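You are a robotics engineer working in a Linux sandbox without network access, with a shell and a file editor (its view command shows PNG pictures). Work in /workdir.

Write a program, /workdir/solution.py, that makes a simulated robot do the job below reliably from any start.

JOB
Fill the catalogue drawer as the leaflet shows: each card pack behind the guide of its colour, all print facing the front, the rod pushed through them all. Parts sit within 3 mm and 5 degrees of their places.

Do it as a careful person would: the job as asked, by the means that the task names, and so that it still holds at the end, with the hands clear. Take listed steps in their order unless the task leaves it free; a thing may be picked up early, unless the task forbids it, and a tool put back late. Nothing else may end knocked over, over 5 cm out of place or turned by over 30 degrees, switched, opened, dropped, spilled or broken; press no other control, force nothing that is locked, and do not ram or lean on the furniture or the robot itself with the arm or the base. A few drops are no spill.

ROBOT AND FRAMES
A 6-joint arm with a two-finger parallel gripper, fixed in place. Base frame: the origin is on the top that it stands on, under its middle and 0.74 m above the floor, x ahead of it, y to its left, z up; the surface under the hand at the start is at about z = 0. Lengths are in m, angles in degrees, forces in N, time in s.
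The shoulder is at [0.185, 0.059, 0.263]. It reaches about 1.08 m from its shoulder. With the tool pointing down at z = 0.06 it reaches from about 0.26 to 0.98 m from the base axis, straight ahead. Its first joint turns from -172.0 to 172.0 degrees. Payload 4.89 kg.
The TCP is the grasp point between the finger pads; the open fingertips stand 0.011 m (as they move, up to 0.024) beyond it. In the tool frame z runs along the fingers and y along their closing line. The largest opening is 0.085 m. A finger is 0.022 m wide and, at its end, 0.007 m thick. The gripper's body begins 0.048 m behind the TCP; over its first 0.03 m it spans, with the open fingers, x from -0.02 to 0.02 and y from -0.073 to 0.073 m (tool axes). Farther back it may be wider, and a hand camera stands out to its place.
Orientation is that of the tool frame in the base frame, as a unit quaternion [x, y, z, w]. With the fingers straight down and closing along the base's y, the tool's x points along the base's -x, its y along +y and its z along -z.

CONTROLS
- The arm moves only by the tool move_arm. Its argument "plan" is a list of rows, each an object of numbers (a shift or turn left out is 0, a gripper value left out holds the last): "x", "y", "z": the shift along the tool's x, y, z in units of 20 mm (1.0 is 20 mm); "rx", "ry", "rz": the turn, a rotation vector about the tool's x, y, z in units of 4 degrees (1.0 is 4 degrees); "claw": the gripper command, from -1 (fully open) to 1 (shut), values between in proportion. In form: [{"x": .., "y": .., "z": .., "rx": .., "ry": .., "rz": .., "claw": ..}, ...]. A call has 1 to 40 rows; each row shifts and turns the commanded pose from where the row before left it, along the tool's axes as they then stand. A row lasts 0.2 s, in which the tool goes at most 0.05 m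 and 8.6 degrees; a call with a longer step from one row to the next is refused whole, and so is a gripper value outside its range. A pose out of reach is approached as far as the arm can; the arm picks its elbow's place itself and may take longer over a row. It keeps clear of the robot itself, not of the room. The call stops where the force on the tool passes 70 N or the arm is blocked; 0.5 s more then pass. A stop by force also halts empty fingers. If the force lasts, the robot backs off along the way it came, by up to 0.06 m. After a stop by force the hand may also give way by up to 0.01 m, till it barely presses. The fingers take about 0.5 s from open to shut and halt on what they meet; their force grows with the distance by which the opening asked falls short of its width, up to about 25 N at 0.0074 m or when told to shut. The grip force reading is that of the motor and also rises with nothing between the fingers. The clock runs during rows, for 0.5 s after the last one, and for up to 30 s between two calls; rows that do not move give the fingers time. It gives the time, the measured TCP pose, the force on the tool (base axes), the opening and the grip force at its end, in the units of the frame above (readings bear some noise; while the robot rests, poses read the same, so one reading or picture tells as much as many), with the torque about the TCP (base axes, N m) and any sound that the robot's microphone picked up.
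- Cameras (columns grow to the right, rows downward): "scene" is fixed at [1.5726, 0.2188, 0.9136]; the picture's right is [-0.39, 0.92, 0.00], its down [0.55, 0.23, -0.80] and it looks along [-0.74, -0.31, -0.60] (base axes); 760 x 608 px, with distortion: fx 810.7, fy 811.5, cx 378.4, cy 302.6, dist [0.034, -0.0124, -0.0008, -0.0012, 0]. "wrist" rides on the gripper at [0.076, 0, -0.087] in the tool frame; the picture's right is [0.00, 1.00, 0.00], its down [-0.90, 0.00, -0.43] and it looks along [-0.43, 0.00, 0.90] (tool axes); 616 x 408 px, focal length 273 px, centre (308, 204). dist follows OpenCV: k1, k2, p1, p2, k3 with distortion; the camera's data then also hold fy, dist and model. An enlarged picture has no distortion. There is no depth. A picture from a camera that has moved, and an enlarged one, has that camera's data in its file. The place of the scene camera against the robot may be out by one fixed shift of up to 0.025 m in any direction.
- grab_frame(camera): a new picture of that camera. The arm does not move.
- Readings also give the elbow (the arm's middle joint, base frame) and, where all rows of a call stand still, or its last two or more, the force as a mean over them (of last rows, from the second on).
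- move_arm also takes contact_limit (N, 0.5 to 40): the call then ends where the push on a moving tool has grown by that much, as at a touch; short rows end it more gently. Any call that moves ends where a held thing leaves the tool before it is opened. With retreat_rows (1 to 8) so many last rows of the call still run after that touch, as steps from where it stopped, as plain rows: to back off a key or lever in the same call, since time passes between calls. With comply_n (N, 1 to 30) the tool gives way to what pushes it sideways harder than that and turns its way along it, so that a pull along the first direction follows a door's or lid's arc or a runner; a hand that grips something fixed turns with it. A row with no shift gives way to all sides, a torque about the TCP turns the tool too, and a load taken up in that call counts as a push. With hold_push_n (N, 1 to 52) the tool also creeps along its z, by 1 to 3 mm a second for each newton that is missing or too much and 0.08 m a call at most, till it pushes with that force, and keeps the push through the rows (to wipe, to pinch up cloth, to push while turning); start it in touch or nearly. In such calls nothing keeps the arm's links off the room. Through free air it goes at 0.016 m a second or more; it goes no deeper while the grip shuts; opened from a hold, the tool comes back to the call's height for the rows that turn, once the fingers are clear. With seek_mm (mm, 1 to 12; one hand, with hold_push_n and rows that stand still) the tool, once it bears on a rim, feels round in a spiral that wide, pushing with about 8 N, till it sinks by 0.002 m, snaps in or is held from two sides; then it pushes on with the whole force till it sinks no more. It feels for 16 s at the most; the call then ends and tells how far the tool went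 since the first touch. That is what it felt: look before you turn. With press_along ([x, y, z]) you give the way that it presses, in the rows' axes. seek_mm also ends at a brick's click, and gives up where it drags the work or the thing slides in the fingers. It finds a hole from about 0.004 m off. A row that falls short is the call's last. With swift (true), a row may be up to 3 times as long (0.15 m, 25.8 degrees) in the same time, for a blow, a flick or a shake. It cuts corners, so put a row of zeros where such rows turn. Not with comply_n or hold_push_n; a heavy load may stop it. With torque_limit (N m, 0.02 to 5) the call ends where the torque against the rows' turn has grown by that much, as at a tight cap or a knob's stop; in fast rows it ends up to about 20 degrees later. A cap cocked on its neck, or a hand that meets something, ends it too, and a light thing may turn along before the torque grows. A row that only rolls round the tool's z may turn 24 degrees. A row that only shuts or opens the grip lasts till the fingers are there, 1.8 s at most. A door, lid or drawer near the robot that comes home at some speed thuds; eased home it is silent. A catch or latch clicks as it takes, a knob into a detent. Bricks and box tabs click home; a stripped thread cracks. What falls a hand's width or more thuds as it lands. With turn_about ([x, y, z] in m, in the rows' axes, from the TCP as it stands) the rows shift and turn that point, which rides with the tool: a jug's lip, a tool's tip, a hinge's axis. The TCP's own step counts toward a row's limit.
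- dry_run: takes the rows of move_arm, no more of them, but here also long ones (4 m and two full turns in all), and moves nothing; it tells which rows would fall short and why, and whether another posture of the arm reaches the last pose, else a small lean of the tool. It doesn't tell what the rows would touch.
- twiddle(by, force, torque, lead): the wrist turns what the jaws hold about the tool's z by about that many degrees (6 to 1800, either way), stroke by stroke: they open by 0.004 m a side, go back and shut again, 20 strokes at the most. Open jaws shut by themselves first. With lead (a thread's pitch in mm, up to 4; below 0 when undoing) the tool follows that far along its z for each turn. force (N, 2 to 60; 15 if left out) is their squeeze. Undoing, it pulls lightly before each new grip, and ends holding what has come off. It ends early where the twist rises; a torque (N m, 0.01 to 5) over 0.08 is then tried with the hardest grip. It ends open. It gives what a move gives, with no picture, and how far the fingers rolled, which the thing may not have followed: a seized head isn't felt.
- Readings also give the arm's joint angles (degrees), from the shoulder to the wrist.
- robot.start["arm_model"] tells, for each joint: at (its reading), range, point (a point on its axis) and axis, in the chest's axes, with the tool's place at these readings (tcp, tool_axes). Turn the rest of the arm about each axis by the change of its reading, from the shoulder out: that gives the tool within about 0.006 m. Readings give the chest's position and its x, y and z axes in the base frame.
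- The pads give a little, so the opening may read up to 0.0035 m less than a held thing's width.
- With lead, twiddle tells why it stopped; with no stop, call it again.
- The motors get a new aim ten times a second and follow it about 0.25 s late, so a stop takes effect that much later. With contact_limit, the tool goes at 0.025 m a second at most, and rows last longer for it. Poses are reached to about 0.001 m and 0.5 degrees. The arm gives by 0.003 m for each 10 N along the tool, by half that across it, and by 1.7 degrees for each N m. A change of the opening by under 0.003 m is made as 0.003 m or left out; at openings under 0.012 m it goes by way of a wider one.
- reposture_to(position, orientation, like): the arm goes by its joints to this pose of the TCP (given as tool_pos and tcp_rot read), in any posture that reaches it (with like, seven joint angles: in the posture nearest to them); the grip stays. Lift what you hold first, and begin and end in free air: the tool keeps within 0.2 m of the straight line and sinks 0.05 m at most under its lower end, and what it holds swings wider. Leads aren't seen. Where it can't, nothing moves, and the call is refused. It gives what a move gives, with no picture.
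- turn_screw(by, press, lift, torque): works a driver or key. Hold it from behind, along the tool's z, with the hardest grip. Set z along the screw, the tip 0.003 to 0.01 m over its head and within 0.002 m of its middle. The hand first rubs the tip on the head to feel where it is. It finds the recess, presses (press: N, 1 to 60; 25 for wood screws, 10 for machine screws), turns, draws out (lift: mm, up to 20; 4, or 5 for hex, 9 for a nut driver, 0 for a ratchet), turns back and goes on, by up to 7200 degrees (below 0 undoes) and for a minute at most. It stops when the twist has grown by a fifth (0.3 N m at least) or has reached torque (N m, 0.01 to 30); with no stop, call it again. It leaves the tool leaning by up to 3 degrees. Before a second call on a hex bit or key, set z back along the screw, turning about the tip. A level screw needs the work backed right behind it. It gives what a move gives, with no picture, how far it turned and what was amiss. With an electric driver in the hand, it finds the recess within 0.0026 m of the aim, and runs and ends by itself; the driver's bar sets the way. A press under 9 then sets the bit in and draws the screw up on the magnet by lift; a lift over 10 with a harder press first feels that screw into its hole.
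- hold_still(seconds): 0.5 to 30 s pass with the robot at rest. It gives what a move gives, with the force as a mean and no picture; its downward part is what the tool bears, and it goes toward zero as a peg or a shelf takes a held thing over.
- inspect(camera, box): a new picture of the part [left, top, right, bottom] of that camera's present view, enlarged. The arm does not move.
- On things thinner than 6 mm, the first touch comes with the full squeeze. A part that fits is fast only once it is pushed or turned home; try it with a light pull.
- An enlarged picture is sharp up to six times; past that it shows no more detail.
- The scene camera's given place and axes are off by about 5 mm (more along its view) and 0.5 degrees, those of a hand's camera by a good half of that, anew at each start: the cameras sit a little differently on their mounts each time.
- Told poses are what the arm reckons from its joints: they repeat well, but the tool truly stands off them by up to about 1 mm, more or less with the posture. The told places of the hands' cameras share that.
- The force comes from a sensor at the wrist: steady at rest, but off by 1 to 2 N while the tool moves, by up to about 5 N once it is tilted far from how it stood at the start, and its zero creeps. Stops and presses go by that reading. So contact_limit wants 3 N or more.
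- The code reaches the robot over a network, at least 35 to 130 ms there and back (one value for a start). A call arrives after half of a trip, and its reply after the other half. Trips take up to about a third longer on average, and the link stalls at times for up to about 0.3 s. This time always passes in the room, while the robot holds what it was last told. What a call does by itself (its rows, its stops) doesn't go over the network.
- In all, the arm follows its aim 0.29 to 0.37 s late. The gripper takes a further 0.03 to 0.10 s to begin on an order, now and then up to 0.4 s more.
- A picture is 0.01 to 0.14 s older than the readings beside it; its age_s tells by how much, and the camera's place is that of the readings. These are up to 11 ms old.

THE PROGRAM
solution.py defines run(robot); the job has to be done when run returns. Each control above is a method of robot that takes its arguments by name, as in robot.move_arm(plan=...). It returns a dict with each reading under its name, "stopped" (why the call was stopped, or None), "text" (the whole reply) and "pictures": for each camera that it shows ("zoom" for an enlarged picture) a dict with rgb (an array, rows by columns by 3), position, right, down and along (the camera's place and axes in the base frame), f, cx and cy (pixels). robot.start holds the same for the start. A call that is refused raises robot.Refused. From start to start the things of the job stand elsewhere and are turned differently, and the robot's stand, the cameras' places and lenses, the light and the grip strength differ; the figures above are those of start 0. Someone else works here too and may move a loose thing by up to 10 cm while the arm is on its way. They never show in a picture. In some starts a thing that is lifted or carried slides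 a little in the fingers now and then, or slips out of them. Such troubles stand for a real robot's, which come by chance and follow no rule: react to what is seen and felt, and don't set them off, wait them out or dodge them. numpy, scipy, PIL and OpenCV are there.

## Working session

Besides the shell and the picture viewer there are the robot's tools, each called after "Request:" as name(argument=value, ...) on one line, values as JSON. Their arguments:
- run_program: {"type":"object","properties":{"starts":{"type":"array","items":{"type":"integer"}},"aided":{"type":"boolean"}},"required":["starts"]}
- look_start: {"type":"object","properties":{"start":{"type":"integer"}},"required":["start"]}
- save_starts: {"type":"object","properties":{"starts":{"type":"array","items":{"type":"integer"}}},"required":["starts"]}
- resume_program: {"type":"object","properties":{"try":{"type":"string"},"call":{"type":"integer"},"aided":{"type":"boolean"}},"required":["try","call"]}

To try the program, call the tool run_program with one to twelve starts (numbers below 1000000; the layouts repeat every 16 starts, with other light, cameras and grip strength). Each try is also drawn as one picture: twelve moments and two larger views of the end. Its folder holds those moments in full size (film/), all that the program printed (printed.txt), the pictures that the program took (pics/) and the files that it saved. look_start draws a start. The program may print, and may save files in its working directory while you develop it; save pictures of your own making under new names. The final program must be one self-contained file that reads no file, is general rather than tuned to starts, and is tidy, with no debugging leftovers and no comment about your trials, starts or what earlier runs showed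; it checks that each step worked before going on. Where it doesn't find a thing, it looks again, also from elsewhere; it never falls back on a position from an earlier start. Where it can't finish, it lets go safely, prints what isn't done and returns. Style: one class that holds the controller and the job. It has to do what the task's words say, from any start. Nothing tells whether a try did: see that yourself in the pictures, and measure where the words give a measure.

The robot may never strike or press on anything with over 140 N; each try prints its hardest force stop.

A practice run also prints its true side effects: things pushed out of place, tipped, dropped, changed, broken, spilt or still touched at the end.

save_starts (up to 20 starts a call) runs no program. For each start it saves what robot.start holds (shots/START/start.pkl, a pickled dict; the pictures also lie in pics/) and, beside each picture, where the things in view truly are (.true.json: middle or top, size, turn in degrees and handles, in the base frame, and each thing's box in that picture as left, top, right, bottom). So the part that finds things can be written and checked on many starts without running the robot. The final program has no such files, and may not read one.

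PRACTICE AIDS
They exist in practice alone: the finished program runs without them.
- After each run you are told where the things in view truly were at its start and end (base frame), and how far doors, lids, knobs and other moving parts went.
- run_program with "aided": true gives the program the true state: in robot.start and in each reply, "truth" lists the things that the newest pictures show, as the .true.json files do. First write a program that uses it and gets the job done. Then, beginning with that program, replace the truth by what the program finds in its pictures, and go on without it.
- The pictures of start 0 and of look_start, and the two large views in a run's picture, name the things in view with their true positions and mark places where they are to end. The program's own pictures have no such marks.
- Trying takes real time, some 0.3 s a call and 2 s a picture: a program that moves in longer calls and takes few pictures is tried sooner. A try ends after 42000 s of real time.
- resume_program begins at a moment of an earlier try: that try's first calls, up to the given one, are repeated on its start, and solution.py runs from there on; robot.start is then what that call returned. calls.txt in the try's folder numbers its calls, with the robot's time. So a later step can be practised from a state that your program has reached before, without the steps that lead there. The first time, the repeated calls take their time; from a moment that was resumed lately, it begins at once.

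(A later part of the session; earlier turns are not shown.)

```bash
cd /workdir; cat src/e.py; cat dev/t24.py; cat dev/chk2.py
```

```text
    # ------------------------------------------------------------------------------ the rod

    def rod_at(self, depth):
        """The rod's pose when its tip is that far behind the drawer's front face."""
        return self.poses["drawer"] @ frame(x=FRONT_FACE - depth - ROD_TIP, z=HOLE_HEIGHT)

    def rod_depth(self):
        return FRONT_FACE - apply(inv(self.poses["drawer"]) @ self.poses["rod"], (ROD_TIP, 0, 0))[0]

    def stroke_end(self, grasp, depth):
        """How deep the hand can bring the rod from that depth on, without a new hold."""
        depths = np.r_[np.arange(depth, ROD_HOME, 0.003), ROD_HOME]
        poses = np.array([self.rod_at(each) @ grasp for each in depths])
        gaps = self.clearance(poses, ["rod"], width_at("rod", grasp) + 0.005, bare=True)
        free = gaps > np.clip(gaps[0] - 0.0005, 0.0015 if depth > 0 else 0.004, 0.004)
        free &= apply(inv(self.poses["drawer"]), poses[:, :3, 3])[:, 0] > FRONT_FACE + 0.027
        return depths[max(np.cumprod(free).sum() - 1, 0)] if reachable(poses[0]) else depth

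    def longest_stroke(self, holds, depth, enough):
        """Of holds given as (x, z, tilt, turn), the one that gets the rod farthest, and how far."""
        holds = [hold for hold in holds if self.can_take("rod", pinch(*hold))]
        if not holds:
            return None, depth
        ends = [self.stroke_end(pinch(*hold), depth) for hold in holds]
        best = np.argmax([(end if end < enough else enough + 0.01) - 0.0003 * abs(hold[2])
                          for hold, end in zip(holds, ends)])
        return pinch(*holds[best]), ends[best]

    def rod_grasp(self):
        """A grasp that takes the rod from where it lies well into the drawer, or None."""
        places = np.arange(-0.03, 0.045, 0.008)
        holds = itertools.product(places, [-0.006], range(0, -31, -5), (180, 0))
        grasp, end = self.longest_stroke(holds, ROD_READY - 0.003, 0.11)
        return grasp if end > 0.04 else None

    def turn_for_rod(self):
        """The least turn of the drawer that leaves the rod room in front of it once it is full."""
        known, drawer, options = self.poses, self.poses["drawer"], []
        lane = np.array([(FRONT_FACE + x, 0, HOLE_HEIGHT) for x in np.arange(0.02, 0.27, 0.01)])
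        sides = SHAPES["drawer"].starts[::4, :3]
        for turn in np.arange(-MOST_TURN, MOST_TURN + 1) - self.drawer_turned:
            pose = drawer @ PIVOT @ frame(rz=turn) @ inv(PIVOT)
            ahead = self.room(apply(pose, lane), ["table", "drawer", *SEATS]).min()
            beside = self.room(apply(pose, sides), ["table", "drawer", *self.seated]).min()
            if turn == 0:
                options.append((min(ahead, 0.033) + 0.003, turn, pose))
            elif beside > -0.009:
                # As a last resort, the drawer may shove a neighbour by a few millimetres.
                shove = max(0.002 - beside, 0)
                options.append((min(ahead, 0.033) - 0.0002 * abs(turn) - 8 * shove, turn, pose))
        try:
            for _, turn, pose in sorted(options, key=lambda option: -option[0]):
                self.poses = {**known, "drawer": pose, **{key: pose @ SEATS[key] for key in PARTS}}
                if self.rod_grasp() is not None:
                    return turn
            raise RuntimeError("there is no room for the rod in front of the drawer")
        finally:
            self.poses = known

    def turn_drawer(self, turn):
        """Swing the drawer's front aside by pushing on the end of its front board."""
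        side = -np.sign(turn)
        touch = frame(y=side * 0.088) @ pinch(FRONT_FACE - 0.008, FRONT_TOP - 0.018, turn=-90)
        ready = self.poses["drawer"] @ frame(y=side * 0.007) @ touch
        self.grip(0)
        self.travel(raised(ready, 0.05))
        self.check_drawer([self.close_view("scene", self.outline("drawer"))])
        arc = [self.poses["drawer"] @ PIVOT @ frame(rz=angle) @ inv(PIVOT) @ touch
               for angle in np.linspace(0, turn, 5)]
        if self.feel([(ready, 0.008)]):
            self.drawer_turned += turn
            self.feel([(pose, 0.004) for pose in arc], 25)
            self.poses["drawer"] = level(self.aim @ inv(touch))
            self.move(self.poses["drawer"] @ frame(y=side * 0.007) @ touch)
        self.lift(0.09)

    def clear_way(self):
        for _ in range(5):
            self.locate_drawer()
            turn = self.turn_for_rod()
            if turn == 0:
                return
            self.turn_drawer(turn)
        raise RuntimeError("there is no room for the rod in front of the drawer")

    def plan_ahead(self):
        """Make room for the rod while the drawer is empty, as packs creep when it is pushed."""
        for _ in range(3):
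            try:
                self.locate_guides()
                self.locate_rod()
                return self.clear_way()
            except RuntimeError as trouble:
                print(f"While making room for the rod: {trouble}.")
                self.rise(0.23)

    def return_rod(self):
        """Lay a fallen rod back into its cradle, where the fingers can reach well round it."""
        rest = max(level(self.poses["cradle"]) @ ROD_IN_CRADLE,
                   key=lambda pose: pose[:3, 0] @ self.poses["rod"][:3, 0])
        places, depths = (0.05, 0.03, 0.005, -0.02, 0.118, -0.08), (0.006, 0.0025, 0.0005)
        for tilt, x, depth, turn in itertools.product((0, -8, -16), places, depths, (0, 180)):
            grasp = pinch(x, -depth, tilt, turn)
            if self.can_take("rod", grasp) and reachable(rest @ grasp, raised(rest @ grasp, 0.05)):
                self.carry("rod", grasp, rest)
                return self.locate_rod()
        self.drag_clear("rod")

    def take_rod(self):
        if not self.locate_rod() and self.rod_grasp() is None:
            self.return_rod()
        self.clear_way()
        self.pick("rod", self.rod_grasp(), IN_SLOT)
        heights = np.arange(0.012, 0.05, 0.002)
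        gaps = self.clearance(np.array([raised(self.aim, z) for z in heights]))
        self.lift(heights[gaps.argmax()])

    def show_rod(self):
        """Hold the rod over the drawer, across the scene camera's view, and measure it there."""
        place = self.poses["drawer"][:2, 3]
        across = heading(self.lenses["scene"].told)
        options = [frame(*place, 0.14, rz=across + turn) @ inv(self.in_hand) for turn in (0, 180)]
        self.travel(max(options, key=lambda pose: (reachable(pose), -len(sweep(self.aim, pose)))))
        self.check_hold()

    def way_to_hole(self):
        """Tool poses that bring the rod down, with its knob swung aside if need be, and in line."""
        grasp, ready, ways = inv(self.in_hand), self.rod_at(ROD_READY), []
        for swing in range(-24, 25, 2):
            beside = ready @ frame(ROD_TIP, 0, 0.005, rz=swing) @ frame(-ROD_TIP) @ grasp
            ways.append(np.r_[sweep(raised(beside, 0.11), beside, 0.005),
                              sweep(beside, ready @ grasp, 0.005)])
        return min(ways, key=lambda way: overreach(way) + 0.02 * len(way)
                   + (np.maximum(1 - self.clearance(way) / 0.02, 0) ** 3).sum())

    def start_rod(self):
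        """Bring the rod's tip through the drawer's front.

        It goes no farther in this hold: a rod that is held a little askew would drag the packs.
        """
        if self.held != "rod":
            self.take_rod()
        self.show_rod()
        way = self.way_to_hole()
        if not reachable(way[0]):
            self.put_back()
            raise RuntimeError("the rod has slid too far in the fingers")
        self.travel(way[0])
        try:
            if not self.follow(way, contact_limit=4):
                raise RuntimeError("the rod met something on its way down")
            self.check_drawer([self.close_view("scene", self.outline("drawer"))])
            self.enter_hole()
        except RuntimeError:
            if self.held:
                self.threaded = 0.0
                self.follow(way[norm(way - self.aim, axis=(1, 2)).argmin()::-1])
            raise
        self.threaded = self.rod_depth()
        self.release()

    def enter_hole(self):
        """Put the rod's tip in; if the rod has tipped in the fingers, feel for the hole."""
        grasp = inv(self.in_hand)
        fingers = frame(x=grasp[0, 3])
        self.threaded = ROD_STARTED
        for droop in (0, 1, -1, 2, -2, 3, 4, 5, 6, 7):
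            hold = fingers @ frame(ry=-droop) @ inv(fingers) @ grasp
            legs = [(self.rod_at(depth) @ hold, pace)
                    for depth, pace in ((-0.006, 0.003), (0.012, 0.0015), (ROD_STARTED, 0.003))]
            if self.feel(legs[:2], 6):
                self.feel(legs[2:], 8)
                return
            self.move(*legs[0])
        raise RuntimeError("the rod doesn't go into its hole")

    def resting_rod(self, depth):
        """The threaded rod's pose: its knob hangs down as far as the holes or the table let it."""
        sag = np.degrees(min(ROD_PLAY / max(depth - 0.008, 0.008), 0.0092 / (0.25 - depth)))
        hole = frame(FRONT_FACE, 0, ROD_REST, ry=sag if depth < 0.175 else 0)
        return self.poses["drawer"] @ hole @ frame(x=-depth - ROD_TIP)

    def gauge_rod(self):
        """Measure how deep the rod is in: about where it was left or, failing that, anywhere."""
        for depths in ([self.threaded], np.linspace(0.015, ROD_HOME, 15)):
            guess = self.poses["rod"] = self.resting_rod(depths[0])
            outside = boxes_mm((1000 * (ROD_TIP + depths[0]), 130, -20, 20, 0, 9))[0]
            views = [self.look_at(apply(guess, corners(outside)), guess[:3, :3] @ (0.05, y, 0.24))
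                     for y in (-0.06, 0.06)]
            self.check_drawer([self.close_view("scene", self.outline("drawer"))])
            if self.refit(views, "rod", IN_HOLE, *map(self.resting_rod, depths)):
                self.threaded = min(self.rod_depth(), ROD_HOME)
                self.poses["rod"] = self.resting_rod(self.threaded)
                return
        self.threaded = 0.0
        self.lose("rod")

    def push_knob(self):
        """Where there is no room to hold the rod, push on its end with the fingers shut."""
        self.grip(0)
        first, last = self.poses["rod"] @ frame(x=0.005), self.resting_rod(ROD_HOME + 0.003)
        touches = [pinch(ROD_KNOB + 0.013, -0.003, tilt, turn)
                   for tilt in (10, 0, -10, -20) for turn in (180, 0)]
        for share, touch in itertools.product((1, 0.6, 0.3), touches):
            path = sweep(first @ touch, last @ touch, 0.0015)
            path = path[:int(share * len(path))]
            above = raised(path[0], 0.04)
            if reachable(above, *path) and self.clearance(path, ["rod"]).min() > 0.002:
                self.travel(above)
                if self.feel([(path[0], 0.005)]):
                    self.follow(path, contact_limit=5)
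                    self.poses["rod"] = self.tool @ inv(touch)
                    self.threaded = min(self.rod_depth(), ROD_HOME)
                    self.move(self.poses["rod"] @ frame(x=0.003) @ touch)
                return self.lift(0.12)
        raise RuntimeError("there is no room to push the rod")

    def advance_rod(self):
        """Take a new hold, lift the rod level so that it doesn't drag the packs, and push it on.

        Tells whether that stroke was meant to bring it home.
        """
        places = [*np.arange(ROD_COLLAR - 0.018, ROD_TIP + self.threaded + 0.035, -0.012), ROD_KNOB]
        holds = itertools.product(places, [-0.004], range(30, -31, -10), (180, 0))
        grasp, end = self.longest_stroke(holds, self.threaded, ROD_HOME)
        if end < min(self.threaded + 0.01, ROD_HOME):
            self.push_knob()
            return True
        self.hover("rod", grasp)
        self.close_on("rod", grasp)
        legs = [(self.threaded, 0.002), (max(self.threaded, end - 0.005), 0.003),
                (end + 0.003 * (end == ROD_HOME), 0.0007)]
        try:
            self.feel([(raised(self.rod_at(depth), -0.0005) @ grasp, pace)
                       for depth, pace in legs], 5)
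        finally:
            self.poses["rod"] = self.tool @ inv(grasp)
            self.threaded = min(self.rod_depth(), ROD_HOME)
        self.release()
        return end == ROD_HOME

    def thread_rod(self):
        if "drawer" not in self.poses:
            self.locate_drawer()
        if self.threaded <= 0:
            self.start_rod()
        self.gauge_rod()
        for _ in range(10):
            last_stroke = self.advance_rod()
            self.gauge_rod()
            if last_stroke and self.threaded > ROD_HOME - 0.002:
                self.seated.append("rod")
                return
        raise RuntimeError("the rod doesn't go all the way in")

    # ------------------------------------------------------------------------------ the job

    def persist(self, step, *arguments):
        """Do a step. After a setback, draw back and go at it again; if it recurs, grip anew."""
        setbacks = []
        while len(setbacks) < 7:
            try:
                if setbacks:
                    print(f"Trying again: {setbacks[-1]}.")
                    self.rise(0.23)
                    if self.held and setbacks[-1] in setbacks[:-1]:
                        self.put_back()
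                return step(*arguments)
            except RuntimeError as trouble:
                setbacks.append(str(trouble))
        raise RuntimeError(setbacks[-1])

    def check_all(self):
        views = self.locate_drawer() + [self.close_view("scene", self.outline("drawer"))]
        self.seated = ["rod"] + [name for name in PARTS if self.sits_right(views, name)]

    def let_go(self):
        try:
            if self.held:
                self.put_back()
            self.rise(0.23)
        except (RuntimeError, self.robot.Refused) as trouble:
            print(f"While letting go: {trouble}.")

    def run(self):
        try:
            self.persist(self.get_bearings)
            self.plan_ahead()
            for name in PARTS:
                self.persist(self.file_part, name)
            self.persist(self.thread_rod)
            self.persist(self.check_all)
        except Exception as trouble:
            print(f"Stopping: {trouble}.")
            self.let_go()
        missing = [name for name in (*PARTS, "rod") if name not in self.seated]
        print(f"Not in place: {', '.join(missing)}." if missing else "The drawer is filled.")


def run(robot):
    DrawerJob(robot).run()
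from off import *
from types import SimpleNamespace as NS
J=[]
for f in sorted(glob.glob('/workdir/shots/*/start.pkl')):
    s=int(f.split('/')[-2]); j=DrawerJob(NS(start=pickle.load(open(f,'rb'))))
    for l in j.lenses.values(): l.rgb=l.image=None
    J.append((s,j,true_poses(s)))
D=np.array([T['stand'][:2,3]-j.middle for s,j,T in J]); print(len(J),np.percentile(D,[0,5,50,95,100],axis=0).T)
probe=[(x,y,.022) for x in np.linspace(-.17,.17,9) for y in(-.057,0,.057)]
def cover(j,T,stop):
    pose=j.within_reach(frame(*j.middle+stop[:2],SURVEY_HEIGHT,rz=stop[2])@DOWN); cam=pose@j.camera_in_tool; P=apply(T['stand'],probe); l=j.lenses['wrist']
    return (in_picture(l,project(l,apply(inv(cam),P)),3)&~behind(P,cam[:3,3],[(pose,hand_boxes(.085))])&~behind_arm(P,cam[:3,3],pose,.03)).mean(),reachable(pose),j.clearance(pose[None])[0]
for stop in [*SURVEY_STOPS[::3],*itertools.product((-.3,-.35,-.4),(.02,-.04),(70,90,110))]:
    c=np.array([cover(j,T,stop) for s,j,T in J]); print(stop,np.percentile(c[:,0],[0,5,50]),'reach',c[:,1].mean().round(2),'gap',c[:,2].min().round(3))
# compact input: start  dx dy yaw  then x y (mm) of green pack, green guide, pink pack ... orange guide
import sys,numpy as np
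for l in sys.stdin:
    v=list(map(float,l.split()))
    if not v: continue
    c=np.array(v[1:3]); P=np.array(v[4:]).reshape(12,2); x=np.array([[-93+33*k,-76.5+33*k] for k in range(5,-1,-1)]).ravel()
    a=np.radians(v[3]); R=np.array([[np.cos(a),np.sin(a)],[-np.sin(a),np.cos(a)]])
    o=(P-c)@R.T-np.c_[x,0*x]; n=np.linalg.norm(o,axis=1)
    print(int(v[0]),'worst pack %.1f'%n[::2].max(),np.round(o[::2][n[::2].argmax()],1),'worst guide %.1f'%n[1::2].max())
```

```bash
cd /workdir; sed -i 's/"stand": (0, 360, 0.34, 1.1/"stand": (0, 360, 0.35, 1.1/' src/a.py; grep -n '"stand": (0, 360' src/a.py; sh dev/mk.sh; cp src/main.py solution.py; python3 -m py_compile solution.py; wc -l solution.py
```

```text
250:    "drawer": (0, 360, 0.2, 1.1, 0.18, 0.22), "stand": (0, 360, 0.35, 1.1, 0.18, 0.22),
1796 solution.py
```

Request:
run_program(starts=[322,323,324,325,326,327,328,329,330,331,332,333])

```text
start 322: the program ran to its end; ended at 910 s after 495 calls; force stops 0; side effects: none; picture: runs/091_start322/film.png
truly, at the start (base frame, m): catalogue drawer middle [0.462, -0.297, 0.044], turned 176.0 degrees; green card pack middle [0.677, -0.296, 0.038], turned 165.0 degrees; green guide board middle [0.081, -0.295, 0.053], turned 178.0 degrees; pink card pack middle [0.85, -0.113, 0.038], turned 58.0 degrees; pink guide board middle [0.242, -0.272, 0.053], turned 178.0 degrees; yellow card pack middle [0.667, -0.383, 0.038], turned 178.0 degrees; yellow guide board middle [0.239, -0.332, 0.053], turned 178.0 degrees; blue card pack middle [0.927, -0.363, 0.038], turned 170.0 degrees; blue guide board middle [0.082, -0.265, 0.053], turned 178.0 degrees; white card pack middle [0.681, -0.103, 0.038], turned 162.0 degrees; white guide board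 middle [0.079, -0.325, 0.053], turned 178.0 degrees; orange card pack middle [0.755, -0.204, 0.038], turned -176.0 degrees; orange guide board middle [0.24, -0.302, 0.053], turned 178.0 degrees; brass drawer rod middle [0.329, -0.045, 0.022], turned -156.0 degrees; rod cradle middle [0.31, -0.053, 0.013], turned -156.0 degrees; slotted stand middle [0.16, -0.299, 0.011], turned 178.0 degrees
truly, at the end (base frame, m): catalogue drawer middle [0.433, -0.374, 0.044], turned -175.0 degrees; green card pack middle [0.36, -0.38, 0.044], turned -85.0 degrees; green guide board middle [0.345, -0.383, 0.054], turned -84.0 degrees; pink card pack middle [0.393, -0.379, 0.044], turned -84.0 degrees; pink guide board middle [0.377, -0.38, 0.054], turned -85.0 degrees; yellow card pack middle [0.426, -0.374, 0.044], turned -85.0 degrees; yellow guide board middle [0.411, -0.377, 0.054], turned -85.0 degrees; blue card pack middle [0.46, -0.373, 0.044], turned -84.0 degrees; blue guide board middle [0.443, -0.373, 0.054], turned -85.0 degrees; white card pack middle [0.491, -0.369, 0.044], turned -85.0 degrees; white guide board middle [0.476, -0.371, 0.054], turned -85.0 degrees; orange card pack middle [0.525, -0.366, 0.044], turned -85.0 degrees; orange guide board middle [0.509, -0.368, 0.054], turned -85.0 degrees; leaflet middle [0.621, -0.535, 0.133], turned -175.0 degrees; slotted stand middle [0.16, -0.299, 0.011], turned 177.0 degrees; rod cradle middle [0.311, -0.054, 0.013], turned -156.0 degrees
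While making room for the rod: the drawer isn't where it was.
Trying again: the blue pack met something on its way down.
Trying again: the blue pack met something on its way down.
Trying again: the blue pack met something on its way down.
The drawer is filled.

start 323: the program ran to its end; ended at 823 s after 442 calls; force stops 0; side effects: none; picture: runs/091_start323/film.png
truly, at the start (base frame, m): catalogue drawer middle [0.436, -0.288, 0.044], turned -171.0 degrees; green card pack middle [0.669, -0.295, 0.038], turned -179.0 degrees; green guide board middle [0.018, -0.324, 0.053], turned -176.0 degrees; pink card pack middle [0.787, -0.119, 0.038], turned 147.0 degrees; pink guide board middle [0.176, -0.283, 0.053], turned -176.0 degrees; yellow card pack middle [0.636, -0.382, 0.038], turned 125.0 degrees; yellow guide board middle [0.18, -0.343, 0.053], turned -176.0 degrees; blue card pack middle [0.777, -0.443, 0.038], turned 156.0 degrees; blue guide board middle [0.016, -0.294, 0.053], turned -176.0 degrees; white card pack middle [0.51, -0.072, 0.038], turned -144.0 degrees; white guide board middle [0.02, -0.353, 0.053], turned -176.0 degrees; orange card pack middle [0.817, -0.34, 0.038], turned 149.0 degrees; orange guide board middle [0.178, -0.313, 0.053], turned -176.0 degrees; brass drawer rod middle [0.26, -0.132, 0.022], turned -164.0 degrees; leaflet middle [0.461, -0.561, 0.133], turned -178.0 degrees; rod cradle middle [0.241, -0.136, 0.013], turned -164.0 degrees
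truly, at the end (base frame, m): catalogue drawer middle [0.438, -0.319, 0.044], turned -158.0 degrees; green card pack middle [0.371, -0.347, 0.044], turned -69.0 degrees; green guide board middle [0.355, -0.351, 0.054], turned -68.0 degrees; pink card pack middle [0.402, -0.334, 0.044], turned -68.0 degrees; pink guide board middle [0.386, -0.339, 0.054], turned -69.0 degrees; yellow card pack middle [0.433, -0.321, 0.044], turned -68.0 degrees; yellow guide board middle [0.418, -0.328, 0.054], turned -69.0 degrees; blue card pack middle [0.464, -0.309, 0.044], turned -68.0 degrees; blue guide board middle [0.448, -0.314, 0.054], turned -68.0 degrees; white card pack middle [0.494, -0.296, 0.044], turned -68.0 degrees; white guide board middle [0.479, -0.303, 0.054], turned -69.0 degrees; orange card pack middle [0.524, -0.285, 0.044], turned -68.0 degrees; orange guide board middle [0.51, -0.291, 0.054], turned -69.0 degrees; brass drawer rod middle [0.429, -0.323, 0.017], turned -159.0 degrees; rod cradle middle [0.241, -0.137, 0.013], turned -164.0 degrees; leaflet middle [0.461, -0.561, 0.133], turned -178.0 degrees
Trying again: the pink pack slipped out of the fingers.
The drawer is filled.

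start 324: the program ran to its end; ended at 699 s after 410 calls; force stops 0; side effects: none; picture: runs/091_start324/film.png
truly, at the start (base frame, m): catalogue drawer middle [0.5, -0.284, 0.044], turned 177.0 degrees; green card pack middle [0.731, -0.289, 0.038], turned 176.0 degrees; green guide board middle [0.116, -0.293, 0.053], turned 165.0 degrees; pink card pack middle [0.84, -0.071, 0.038], turned -68.0 degrees; pink guide board middle [0.279, -0.307, 0.053], turned 165.0 degrees; yellow card pack middle [0.7, -0.364, 0.038], turned 179.0 degrees; yellow guide board middle [0.263, -0.365, 0.053], turned 165.0 degrees; blue card pack middle [0.853, -0.461, 0.038], turned 18.0 degrees; blue guide board middle [0.124, -0.264, 0.053], turned 165.0 degrees; white card pack middle [0.713, -0.196, 0.038], turned 176.0 degrees; white guide board middle [0.108, -0.322, 0.053], turned 165.0 degrees; orange card pack middle [0.904, -0.247, 0.038], turned -175.0 degrees; orange guide board middle [0.271, -0.336, 0.053], turned 165.0 degrees; brass drawer rod middle [0.334, -0.037, 0.022], turned 157.0 degrees; slotted stand middle [0.194, -0.314, 0.011], turned 165.0 degrees; leaflet middle [0.5, -0.547, 0.133], turned 179.0 degrees
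truly, at the end (base frame, m): catalogue drawer middle [0.497, -0.269, 0.044], turned 171.0 degrees; green card pack middle [0.426, -0.257, 0.044], turned -99.0 degrees; green guide board middle [0.41, -0.255, 0.054], turned -99.0 degrees; pink card pack middle [0.459, -0.263, 0.044], turned -99.0 degrees; pink guide board middle [0.442, -0.261, 0.054], turned -99.0 degrees; yellow card pack middle [0.491, -0.269, 0.044], turned -98.0 degrees; yellow guide board middle [0.475, -0.266, 0.054], turned -99.0 degrees; blue card pack middle [0.524, -0.273, 0.044], turned -99.0 degrees; blue guide board middle [0.508, -0.271, 0.054], turned -99.0 degrees; white card pack middle [0.557, -0.279, 0.044], turned -99.0 degrees; white guide board middle [0.54, -0.276, 0.054], turned -99.0 degrees; orange card pack middle [0.589, -0.283, 0.044], turned -99.0 degrees; orange guide board middle [0.573, -0.282, 0.054], turned -99.0 degrees; rod cradle middle [0.316, -0.029, 0.013], turned 157.0 degrees; slotted stand middle [0.194, -0.314, 0.011], turned 165.0 degrees; leaflet middle [0.5, -0.547, 0.133], turned 179.0 degrees
The drawer is filled.

start 325: the program ran to its end; ended at 772 s after 417 calls; force stops 0; side effects: none; picture: runs/091_start325/film.png
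truly, at the start (base frame, m): catalogue drawer middle [0.486, -0.33, 0.044], turned 175.0 degrees; green card pack middle [0.752, -0.359, 0.038], turned -179.0 degrees; green guide board middle [0.102, -0.348, 0.053], turned 178.0 degrees; pink card pack middle [0.828, -0.147, 0.038], turned -17.0 degrees; pink guide board middle [0.263, -0.324, 0.053], turned 178.0 degrees; yellow card pack middle [0.736, -0.412, 0.038], turned 174.0 degrees; yellow guide board middle [0.261, -0.384, 0.053], turned 178.0 degrees; blue card pack middle [0.888, -0.5, 0.038], turned -178.0 degrees; blue guide board middle [0.103, -0.318, 0.053], turned 178.0 degrees; white card pack middle [0.717, -0.241, 0.038], turned 36.0 degrees; white guide board middle [0.101, -0.378, 0.053], turned 178.0 degrees; orange card pack middle [0.897, -0.324, 0.038], turned 13.0 degrees; orange guide board middle [0.262, -0.354, 0.053], turned 178.0 degrees; brass drawer rod middle [0.369, -0.134, 0.022], turned 158.0 degrees; leaflet middle [0.483, -0.601, 0.133], turned -179.0 degrees; slotted stand middle [0.182, -0.351, 0.011], turned 178.0 degrees
truly, at the end (base frame, m): catalogue drawer middle [0.483, -0.309, 0.044], turned 167.0 degrees; green card pack middle [0.413, -0.294, 0.044], turned -103.0 degrees; green guide board middle [0.397, -0.29, 0.054], turned -103.0 degrees; pink card pack middle [0.445, -0.301, 0.044], turned -103.0 degrees; pink guide board middle [0.429, -0.296, 0.054], turned -103.0 degrees; yellow card pack middle [0.478, -0.307, 0.044], turned -103.0 degrees; yellow guide board middle [0.461, -0.305, 0.054], turned -103.0 degrees; blue card pack middle [0.509, -0.316, 0.044], turned -104.0 degrees; blue guide board middle [0.493, -0.312, 0.054], turned -103.0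 degrees; white card pack middle [0.542, -0.323, 0.044], turned -103.0 degrees; white guide board middle [0.526, -0.32, 0.054], turned -103.0 degrees; orange card pack middle [0.574, -0.33, 0.044], turned -103.0 degrees; orange guide board middle [0.558, -0.327, 0.054], turned -103.0 degrees; rod cradle middle [0.35, -0.126, 0.013], turned 158.0 degrees; leaflet middle [0.483, -0.601, 0.133], turned -179.0 degrees; slotted stand middle [0.182, -0.351, 0.011], turned 178.0 degrees
The drawer is filled.

start 326: the program ran to its end; ended at 823 s after 446 calls; force stops 0; side effects: none; picture: runs/091_start326/film.png
truly, at the start (base frame, m): catalogue drawer middle [0.462, -0.324, 0.044], turned 153.0 degrees; green card pack middle [0.733, -0.283, 0.038], turned -178.0 degrees; green guide board middle [0.057, -0.279, 0.053], turned 165.0 degrees; pink card pack middle [0.9, -0.142, 0.038], turned -146.0 degrees; pink guide board middle [0.219, -0.292, 0.053], turned 165.0 degrees; yellow card pack middle [0.724, -0.38, 0.038], turned 17.0 degrees; yellow guide board middle [0.203, -0.35, 0.053], turned 165.0 degrees; blue card pack middle [0.92, -0.353, 0.038], turned 173.0 degrees; blue guide board middle [0.065, -0.25, 0.053], turned 165.0 degrees; white card pack middle [0.642, -0.118, 0.038], turned -178.0 degrees; white guide board middle [0.049, -0.308, 0.053], turned 165.0 degrees; orange card pack middle [0.87, -0.235, 0.038], turned -175.0 degrees; orange guide board middle [0.211, -0.321, 0.053], turned 165.0 degrees; brass drawer rod middle [0.298, -0.065, 0.022], turned 162.0 degrees; slotted stand middle [0.134, -0.3, 0.011], turned 165.0 degrees; leaflet middle [0.54, -0.569, 0.133], turned -180.0 degrees
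truly, at the end (base frame, m): catalogue drawer middle [0.462, -0.324, 0.044], turned 153.0 degrees; green card pack middle [0.398, -0.291, 0.044], turned -116.0 degrees; green guide board middle [0.382, -0.285, 0.054], turned -117.0 degrees; pink card pack middle [0.426, -0.306, 0.044], turned -116.0 degrees; pink guide board middle [0.412, -0.299, 0.054], turned -117.0 degrees; yellow card pack middle [0.457, -0.322, 0.044], turned -117.0 degrees; yellow guide board middle [0.441, -0.314, 0.054], turned -117.0 degrees; blue card pack middle [0.485, -0.336, 0.044], turned -116.0 degrees; blue guide board middle [0.472, -0.328, 0.054], turned -117.0 degrees; white card pack middle [0.515, -0.35, 0.044], turned -116.0 degrees; white guide board middle [0.5, -0.343, 0.054], turned -117.0 degrees; orange card pack middle [0.545, -0.365, 0.044], turned -116.0 degrees; orange guide board middle [0.53, -0.357, 0.054], turned -117.0 degrees; leaflet middle [0.54, -0.569, 0.133], turned -180.0 degrees; rod cradle middle [0.279, -0.058, 0.013], turned 162.0 degrees; slotted stand middle [0.134, -0.3, 0.011], turned 165.0 degrees
Trying again: the green pack met something on its way down.
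The drawer is filled.

start 327: the program ran to its end; ended at 740 s after 407 calls; force stops 0; side effects: none; picture: runs/091_start327/film.png
truly, at the start (base frame, m): catalogue drawer middle [0.461, -0.358, 0.044], turned 179.0 degrees; green card pack middle [0.704, -0.363, 0.038], turned -164.0 degrees; green guide board middle [0.075, -0.402, 0.053], turned 164.0 degrees; pink card pack middle [0.823, -0.171, 0.038], turned -177.0 degrees; pink guide board middle [0.237, -0.416, 0.053], turned 164.0 degrees; yellow card pack middle [0.676, -0.459, 0.038], turned -172.0 degrees; yellow guide board middle [0.221, -0.474, 0.053], turned 164.0 degrees; blue card pack middle [0.855, -0.474, 0.038], turned 159.0 degrees; blue guide board middle [0.083, -0.373, 0.053], turned 164.0 degrees; white card pack middle [0.631, -0.18, 0.038], turned -156.0 degrees; white guide board middle [0.067, -0.431, 0.053], turned 164.0 degrees; orange card pack middle [0.851, -0.256, 0.038], turned -158.0 degrees; orange guide board middle [0.229, -0.445, 0.053], turned 164.0 degrees; brass drawer rod middle [0.288, -0.117, 0.022], turned -172.0 degrees; leaflet middle [0.555, -0.606, 0.133], turned -178.0 degrees; slotted stand middle [0.152, -0.423, 0.011], turned 164.0 degrees
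truly, at the end (base frame, m): catalogue drawer middle [0.459, -0.35, 0.044], turned 175.0 degrees; green card pack middle [0.387, -0.343, 0.044], turned -95.0 degrees; green guide board middle [0.371, -0.342, 0.054], turned -95.0 degrees; pink card pack middle [0.421, -0.347, 0.044], turned -95.0 degrees; pink guide board middle [0.403, -0.346, 0.054], turned -95.0 degrees; yellow card pack middle [0.453, -0.349, 0.044], turned -95.0 degrees; yellow guide board middle [0.436, -0.349, 0.054], turned -95.0 degrees; blue card pack middle [0.486, -0.353, 0.044], turned -95.0 degrees; blue guide board middle [0.47, -0.351, 0.054], turned -95.0 degrees; white card pack middle [0.518, -0.355, 0.044], turned -95.0 degrees; white guide board middle [0.502, -0.354, 0.054], turned -95.0 degrees; orange card pack middle [0.552, -0.358, 0.044], turned -95.0 degrees; orange guide board middle [0.535, -0.357, 0.054], turned -95.0 degrees; leaflet middle [0.555, -0.606, 0.133], turned -178.0 degrees; rod cradle middle [0.268, -0.119, 0.013], turned -172.0 degrees; slotted stand middle [0.152, -0.423, 0.011], turned 164.0 degrees
The drawer is filled.

start 328: the program ran to its end; ended at 802 s after 446 calls; force stops 0; side effects: none; picture: runs/091_start328/film.png
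truly, at the start (base frame, m): catalogue drawer middle [0.434, -0.346, 0.044], turned -168.0 degrees; green card pack middle [0.65, -0.328, 0.038], turned -177.0 degrees; green guide board middle [0.002, -0.33, 0.053], turned -177.0 degrees; pink card pack middle [0.776, -0.162, 0.038], turned -168.0 degrees; pink guide board middle [0.16, -0.291, 0.053], turned -177.0 degrees; yellow card pack middle [0.712, -0.427, 0.038], turned -81.0 degrees; yellow guide board middle [0.163, -0.351, 0.053], turned -177.0 degrees; blue card pack middle [0.835, -0.456, 0.038], turned 167.0 degrees; blue guide board middle [0.0, -0.3, 0.053], turned -177.0 degrees; white card pack middle [0.574, -0.146, 0.038], turned 146.0 degrees; white guide board middle [0.003, -0.36, 0.053], turned -177.0 degrees; orange card pack middle [0.856, -0.263, 0.038], turned -161.0 degrees; orange guide board middle [0.161, -0.321, 0.053], turned -177.0 degrees; brass drawer rod middle [0.332, -0.07, 0.022], turned 168.0 degrees; leaflet middle [0.489, -0.61, 0.133], turned 178.0 degrees; slotted stand middle [0.082, -0.325, 0.011], turned -177.0 degrees
truly, at the end (base frame, m): catalogue drawer middle [0.434, -0.35, 0.044], turned -167.0 degrees; green card pack middle [0.364, -0.366, 0.044], turned -77.0 degrees; green guide board middle [0.348, -0.369, 0.054], turned -77.0 degrees; pink card pack middle [0.397, -0.359, 0.044], turned -77.0 degrees; pink guide board middle [0.38, -0.363, 0.054], turned -77.0 degrees; yellow card pack middle [0.429, -0.351, 0.044], turned -77.0 degrees; yellow guide board middle [0.412, -0.355, 0.054], turned -77.0 degrees; blue card pack middle [0.461, -0.344, 0.044], turned -76.0 degrees; blue guide board middle [0.444, -0.347, 0.054], turned -77.0 degrees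; white card pack middle [0.492, -0.336, 0.044], turned -77.0 degrees; white guide board middle [0.476, -0.34, 0.054], turned -77.0 degrees; orange card pack middle [0.525, -0.328, 0.044], turned -77.0 degrees; orange guide board middle [0.508, -0.332, 0.054], turned -77.0 degrees; rod cradle middle [0.313, -0.065, 0.013], turned 168.0 degrees; leaflet middle [0.489, -0.61, 0.133], turned 178.0 degrees; slotted stand middle [0.082, -0.325, 0.011], turned -177.0 degrees
Trying again: the white pack slipped out of the fingers.
Trying again: the green guide slipped out of the fingers.
The drawer is filled.

start 329: the program ran to its end; ended at 692 s after 398 calls; force stops 0; side effects: none; picture: runs/091_start329/film.png
truly, at the start (base frame, m): catalogue drawer middle [0.504, -0.377, 0.044], turned -171.0 degrees; green card pack middle [0.721, -0.361, 0.038], turned 172.0 degrees; green guide board middle [0.071, -0.43, 0.053], turned -179.0 degrees; pink card pack middle [0.795, -0.24, 0.038], turned 80.0 degrees; pink guide board middle [0.23, -0.397, 0.053], turned -179.0 degrees; yellow card pack middle [0.736, -0.444, 0.038], turned -176.0 degrees; yellow guide board middle [0.232, -0.457, 0.053], turned -179.0 degrees; blue card pack middle [0.886, -0.491, 0.038], turned -145.0 degrees; blue guide board middle [0.071, -0.4, 0.053], turned -179.0 degrees; white card pack middle [0.656, -0.156, 0.038], turned 66.0 degrees; white guide board middle [0.072, -0.46, 0.053], turned -179.0 degrees; orange card pack middle [0.902, -0.301, 0.038], turned -175.0 degrees; orange guide board middle [0.231, -0.427, 0.053], turned -179.0 degrees; brass drawer rod middle [0.318, -0.146, 0.022], turned -168.0 degrees; slotted stand middle [0.151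, -0.428, 0.011], turned -179.0 degrees; rod cradle middle [0.299, -0.15, 0.013], turned -168.0 degrees
truly, at the end (base frame, m): catalogue drawer middle [0.495, -0.353, 0.044], turned 179.0 degrees; green card pack middle [0.423, -0.352, 0.044], turned -91.0 degrees; green guide board middle [0.408, -0.351, 0.054], turned -91.0 degrees; pink card pack middle [0.456, -0.352, 0.044], turned -91.0 degrees; pink guide board middle [0.44, -0.352, 0.054], turned -91.0 degrees; yellow card pack middle [0.489, -0.352, 0.044], turned -91.0 degrees; yellow guide board middle [0.473, -0.353, 0.054], turned -91.0 degrees; blue card pack middle [0.522, -0.354, 0.044], turned -91.0 degrees; blue guide board middle [0.506, -0.353, 0.054], turned -91.0 degrees; white card pack middle [0.555, -0.354, 0.044], turned -91.0 degrees; white guide board middle [0.539, -0.354, 0.054], turned -91.0 degrees; orange card pack middle [0.588, -0.355, 0.044], turned -91.0 degrees; orange guide board middle [0.571, -0.355, 0.054], turned -91.0 degrees; leaflet middle [0.55, -0.618, 0.133], turned 179.0 degrees; rod cradle middle [0.299, -0.15, 0.013], turned -168.0 degrees
The drawer is filled.

start 330: the program ran to its end; ended at 685 s after 399 calls; force stops 0; side effects: none; picture: runs/091_start330/film.png
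truly, at the start (base frame, m): catalogue drawer middle [0.447, -0.366, 0.044], turned 159.0 degrees; green card pack middle [0.674, -0.348, 0.038], turned 177.0 degrees; green guide board middle [0.024, -0.471, 0.053], turned -156.0 degrees; pink card pack middle [0.834, -0.147, 0.038], turned -178.0 degrees; pink guide board middle [0.158, -0.378, 0.053], turned -156.0 degrees; yellow card pack middle [0.681, -0.433, 0.038], turned -40.0 degrees; yellow guide board middle [0.182, -0.433, 0.053], turned -156.0 degrees; blue card pack middle [0.82, -0.531, 0.038], turned -164.0 degrees; blue guide board middle [0.012, -0.443, 0.053], turned -156.0 degrees; white card pack middle [0.649, -0.185, 0.038], turned 159.0 degrees; white guide board middle [0.036, -0.498, 0.053], turned -156.0 degrees; orange card pack middle [0.819, -0.442, 0.038], turned -156.0 degrees; orange guide board middle [0.17, -0.405, 0.053], turned -156.0 degrees; brass drawer rod middle [0.3, -0.128, 0.022], turned 162.0 degrees; slotted stand middle [0.097, -0.438, 0.011], turned -156.0 degrees; leaflet middle [0.525, -0.597, 0.133], turned 180.0 degrees
truly, at the end (base frame, m): catalogue drawer middle [0.447, -0.366, 0.044], turned 159.0 degrees; green card pack middle [0.379, -0.341, 0.044], turned -111.0 degrees; green guide board middle [0.364, -0.334, 0.054], turned -111.0 degrees; pink card pack middle [0.412, -0.351, 0.044], turned -111.0 degrees; pink guide board middle [0.395, -0.346, 0.054], turned -111.0 degrees; yellow card pack middle [0.442, -0.364, 0.044], turned -111.0 degrees; yellow guide board middle [0.426, -0.358, 0.054], turned -111.0 degrees; blue card pack middle [0.472, -0.375, 0.044], turned -111.0 degrees; blue guide board middle [0.457, -0.369, 0.054], turned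 -111.0 degrees; white card pack middle [0.503, -0.388, 0.044], turned -111.0 degrees; white guide board middle [0.489, -0.381, 0.054], turned -111.0 degrees; orange card pack middle [0.533, -0.4, 0.044], turned -111.0 degrees; orange guide board middle [0.518, -0.393, 0.054], turned -111.0 degrees; leaflet middle [0.525, -0.597, 0.133], turned 180.0 degrees; rod cradle middle [0.281, -0.121, 0.013], turned 161.0 degrees
The drawer is filled.

start 331: the program ran to its end; ended at 865 s after 472 calls; force stops 0; side effects: none; picture: runs/091_start331/film.png
truly, at the start (base frame, m): catalogue drawer middle [0.436, -0.365, 0.044], turned -179.0 degrees; green card pack middle [0.661, -0.366, 0.038], turned 175.0 degrees; green guide board middle [0.031, -0.438, 0.053], turned -177.0 degrees; pink card pack middle [0.811, -0.204, 0.038], turned -154.0 degrees; pink guide board middle [0.189, -0.399, 0.053], turned -177.0 degrees; yellow card pack middle [0.641, -0.413, 0.038], turned -180.0 degrees; yellow guide board middle [0.193, -0.459, 0.053], turned -177.0 degrees; blue card pack middle [0.831, -0.478, 0.038], turned 165.0 degrees; blue guide board middle [0.03, -0.408, 0.053], turned -177.0 degrees; white card pack middle [0.553, -0.175, 0.038], turned 82.0 degrees; white guide board middle [0.033, -0.468, 0.053], turned -177.0 degrees; orange card pack middle [0.849, -0.335, 0.038], turned 32.0 degrees; orange guide board middle [0.191, -0.429, 0.053], turned -177.0 degrees; brass drawer rod middle [0.269, -0.227, 0.022], turned 173.0 degrees; rod cradle middle [0.249, -0.224, 0.013], turned 173.0 degrees
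truly, at the end (base frame, m): catalogue drawer middle [0.434, -0.355, 0.044], turned 177.0 degrees; green card pack middle [0.361, -0.35, 0.044], turned -93.0 degrees; green guide board middle [0.345, -0.35, 0.054], turned -93.0 degrees; pink card pack middle [0.394, -0.352, 0.044], turned -93.0 degrees; pink guide board middle [0.378, -0.351, 0.054], turned -93.0 degrees; yellow card pack middle [0.427, -0.354, 0.044], turned -93.0 degrees; yellow guide board middle [0.411, -0.354, 0.054], turned -93.0 degrees; blue card pack middle [0.46, -0.356, 0.044], turned -94.0 degrees; blue guide board middle [0.444, -0.355, 0.054], turned -93.0 degrees; white card pack middle [0.494, -0.358, 0.044], turned -93.0 degrees; white guide board middle [0.478, -0.358, 0.054], turned -93.0 degrees; orange card pack middle [0.526, -0.36, 0.044], turned -93.0 degrees; orange guide board middle [0.51, -0.36, 0.054], turned -93.0 degrees; brass drawer rod middle [0.423, -0.354, 0.017], turned 177.0 degrees; rod cradle middle [0.249, -0.224, 0.013], turned 173.0 degrees; leaflet middle [0.535, -0.58, 0.133], turned -178.0 degrees
Trying again: the pink guide slipped out of the fingers.
The drawer is filled.

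start 332: the program ran to its end; ended at 758 s after 420 calls; force stops 0; side effects: none; picture: runs/091_start332/film.png
truly, at the start (base frame, m): catalogue drawer middle [0.464, -0.369, 0.044], turned -178.0 degrees; green card pack middle [0.669, -0.331, 0.038], turned 179.0 degrees; green guide board middle [0.054, -0.414, 0.053], turned -168.0 degrees; pink card pack middle [0.873, -0.219, 0.038], turned -163.0 degrees; pink guide board middle [0.204, -0.352, 0.053], turned -168.0 degrees; yellow card pack middle [0.715, -0.415, 0.038], turned 137.0 degrees; yellow guide board middle [0.217, -0.411, 0.053], turned -168.0 degrees; blue card pack middle [0.886, -0.443, 0.038], turned -154.0 degrees; blue guide board middle [0.048, -0.385, 0.053], turned -168.0 degrees; white card pack middle [0.617, -0.167, 0.038], turned 16.0 degrees; white guide board middle [0.06, -0.443, 0.053], turned -168.0 degrees; orange card pack middle [0.819, -0.299, 0.038], turned -16.0 degrees; orange guide board middle [0.21, -0.382, 0.053], turned -168.0 degrees; brass drawer rod middle [0.272, -0.094, 0.022], turned 147.0 degrees; leaflet middle [0.523, -0.603, 0.133], turned -180.0 degrees
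truly, at the end (base frame, m): catalogue drawer middle [0.46, -0.402, 0.044], turned -165.0 degrees; green card pack middle [0.389, -0.42, 0.044], turned -75.0 degrees; green guide board middle [0.374, -0.425, 0.054], turned -75.0 degrees; pink card pack middle [0.422, -0.413, 0.044], turned -75.0 degrees; pink guide board middle [0.406, -0.416, 0.054], turned -75.0 degrees; yellow card pack middle [0.454, -0.404, 0.044], turned -75.0 degrees; yellow guide board middle [0.439, -0.408, 0.054], turned -76.0 degrees; blue card pack middle [0.486, -0.397, 0.044], turned -75.0 degrees; blue guide board middle [0.47, -0.399, 0.054], turned -75.0 degrees; white card pack middle [0.517, -0.388, 0.044], turned -75.0 degrees; white guide board middle [0.502, -0.392, 0.054], turned -75.0 degrees; orange card pack middle [0.55, -0.379, 0.044], turned -75.0 degrees; orange guide board middle [0.533, -0.382, 0.054], turned -75.0 degrees; brass drawer rod middle [0.45, -0.405, 0.017], turned -165.0 degrees; leaflet middle [0.523, -0.603, 0.133], turned -180.0 degrees; slotted stand middle [0.132, -0.398, 0.011], turned -168.0 degrees
The drawer is filled.

start 333: the program ran to its end; ended at 733 s after 422 calls; force stops 0; side effects: none; picture: runs/091_start333/film.png
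truly, at the start (base frame, m): catalogue drawer middle [0.517, -0.359, 0.044], turned 175.0 degrees; green card pack middle [0.721, -0.367, 0.038], turned -172.0 degrees; green guide board middle [0.104, -0.393, 0.053], turned -175.0 degrees; pink card pack middle [0.834, -0.161, 0.038], turned -43.0 degrees; pink guide board middle [0.261, -0.349, 0.053], turned -175.0 degrees; yellow card pack middle [0.731, -0.42, 0.038], turned -177.0 degrees; yellow guide board middle [0.266, -0.409, 0.053], turned -175.0 degrees; blue card pack middle [0.884, -0.448, 0.038], turned 173.0 degrees; blue guide board middle [0.101, -0.363, 0.053], turned -175.0 degrees; white card pack middle [0.661, -0.153, 0.038], turned -173.0 degrees; white guide board middle [0.106, -0.423, 0.053], turned -175.0 degrees; orange card pack middle [0.915, -0.304, 0.038], turned -162.0 degrees; orange guide board middle [0.263, -0.379, 0.053], turned -175.0 degrees; brass drawer rod middle [0.317, -0.155, 0.022], turned -147.0 degrees; slotted stand middle [0.184, -0.386, 0.011], turned -175.0 degrees; leaflet middle [0.49, -0.58, 0.133], turned 178.0 degrees
truly, at the end (base frame, m): catalogue drawer middle [0.514, -0.337, 0.044], turned 166.0 degrees; green card pack middle [0.444, -0.321, 0.044], turned -104.0 degrees; green guide board middle [0.428, -0.316, 0.054], turned -104.0 degrees; pink card pack middle [0.477, -0.327, 0.044], turned -104.0 degrees; pink guide board middle [0.46, -0.323, 0.054], turned -104.0 degrees; yellow card pack middle [0.509, -0.336, 0.044], turned -104.0 degrees; yellow guide board middle [0.492, -0.332, 0.054], turned -104.0 degrees; blue card pack middle [0.54, -0.343, 0.044], turned -104.0 degrees; blue guide board middle [0.524, -0.339, 0.054], turned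 -104.0 degrees; white card pack middle [0.573, -0.351, 0.044], turned -104.0 degrees; white guide board middle [0.556, -0.348, 0.054], turned -104.0 degrees; orange card pack middle [0.604, -0.359, 0.044], turned -104.0 degrees; orange guide board middle [0.588, -0.356, 0.054], turned -104.0 degrees; leaflet middle [0.49, -0.58, 0.133], turned 178.0 degrees; rod cradle middle [0.3, -0.166, 0.013], turned -147.0 degrees; slotted stand middle [0.184, -0.386, 0.011], turned -175.0 degrees
The drawer is filled.
```

```bash
cd /workdir; cp solution.py dev/solution_v91.py; rm -rf src_v91; cp -r src src_v91; python3 dev/chk2.py <<'E'
322 433 -374 -175 360 -380 345 -383 393 -379 377 -380 426 -374 411 -377 460 -373 443 -373 491 -369 476 -371 525 -366 509 -368
323 438 -319 -158.4 371 -347 355 -351 402 -334 386 -339 433 -321 418 -328 464 -309 448 -314 494 -296 479 -303 524 -285 510 -291
324 497 -269 171 426 -257 410 -255 459 -263 442 -261 491 -269 475 -266 524 -273 508 -271 557 -279 540 -276 589 -283 573 -282
325 483 -309 167 413 -294 397 -290 445 -301 429 -296 478 -307 461 -305 509 -316 493 -312 542 -323 526 -320 574 -330 558 -327
326 462 -324 153 398 -291 382 -285 426 -306 412 -299 457 -322 441 -314 485 -336 472 -328 515 -350 500 -343 545 -365 530 -357
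327 459 -350 175 387 -343 371 -342 421 -347 403 -346 453 -349 436 -349 486 -353 470 -351 518 -355 502 -354 552 -358 535 -357
328 434 -350 -167 364 -366 348 -369 397 -359 380 -363 429 -351 412 -355 461 -344 444 -347 492 -336 476 -340 525 -328 508 -332
329 495 -353 179 423 -352 408 -351 456 -352 440 -352 489 -352 473 -353 522 -354 506 -353 555 -354 539 -354 588 -355 571 -355
330 447 -366 159 379 -341 364 -334 412 -351 395 -346 442 -364 426 -358 472 -375 457 -369 503 -388 489 -381 533 -400 518 -393
331 434 -355 177 361 -350 345 -350 394 -352 378 -351 427 -354 411 -354 460 -356 444 -355 494 -358 478 -358 526 -360 510 -360
332 460 -402 -165 389 -420 374 -425 422 -413 406 -416 454 -404 439 -408 486 -397 470 -399 517 -388 502 -392 550 -379 533 -382
333 514 -337 166 444 -321 428 -316 477 -327 460 -323 509 -336 492 -332 540 -343 524 -339 573 -351 556 -348 604 -359 588 -356
E
cat dev/knobs.py; python3 dev/knobs.py 'runs/091_start*' /tmp/k.png; ls runs/091_start322 runs/091_start322/film
```

```text
322 worst pack 2.0 [1.3 1.5] worst guide 1.4
323 worst pack 1.5 [0.6 1.4] worst guide 1.2
324 worst pack 1.0 [-0.8  0.5] worst guide 1.1
325 worst pack 1.2 [-0.4  1.1] worst guide 1.4
326 worst pack 1.3 [ 1.  -0.9] worst guide 1.7
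327 worst pack 0.9 [-0.9  0.3] worst guide 1.1
328 worst pack 1.1 [-0.6 -1. ] worst guide 1.0
329 worst pack 0.9 [ 0.  -0.9] worst guide 1.6
330 worst pack 1.7 [-0.9 -1.5] worst guide 1.5
331 worst pack 1.7 [ 1.2 -1.2] worst guide 1.2
332 worst pack 2.0 [0.6 1.9] worst guide 1.3
333 worst pack 1.4 [-0.2  1.4] worst guide 0.6
# knobs.py GLOB out.png : the last two close-ups of the rod's knob in each run
import sys,glob,cv2,numpy as np
tiles=[]
for r in sorted(glob.glob('/workdir/runs/'+sys.argv[1])):
    ps=sorted(glob.glob(r+'/pics/*_zoom.png'),key=lambda p:int(p.split('/')[-1].split('_')[0]))
    t=np.hstack([cv2.resize(cv2.imread(p),(308,204),interpolation=cv2.INTER_AREA) for p in ps[-6:-4]])
    cv2.putText(t,r.split('start')[-1],(5,20),0,.7,(0,255,255),2); tiles.append(t)
if len(tiles)%2: tiles.append(0*tiles[0])
cv2.imwrite(sys.argv[2],np.vstack([np.hstack(tiles[i:i+2]) for i in range(0,len(tiles),2)]))
runs/091_start322:
calls.txt
film
film.png
pics
printed.txt
solution.py

runs/091_start322/film:
00_0s.png
01_34s.png
02_82s.png
03_107s.png
04_162s.png
05_204s.png
06_296s.png
07_375s.png
08_522s.png
09_645s.png
10_855s.png
11_910s.pngTraceback (most recent call last):
  File "/workdir/dev/knobs.py", line 9, in <module>
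    cv2.imwrite(sys.argv[2],np.vstack([np.hstack(tiles[i:i+2]) for i in range(0,len(tiles),2)]))
                            ~~~~~~~~~^^^^^^^^^^^^^^^^^^^^^^^^^^^^^^^^^^^^^^^^^^^^^^^^^^^^^^^^^^
    return _nx.concatenate(arrs, 0, dtype=dtype, casting=casting)
           ~~~~~~~~~~~~~~~^^^^^^^^^^^^^^^^^^^^^^^^^^^^^^^^^^^^^^^
ValueError: need at least one array to concatenate
```

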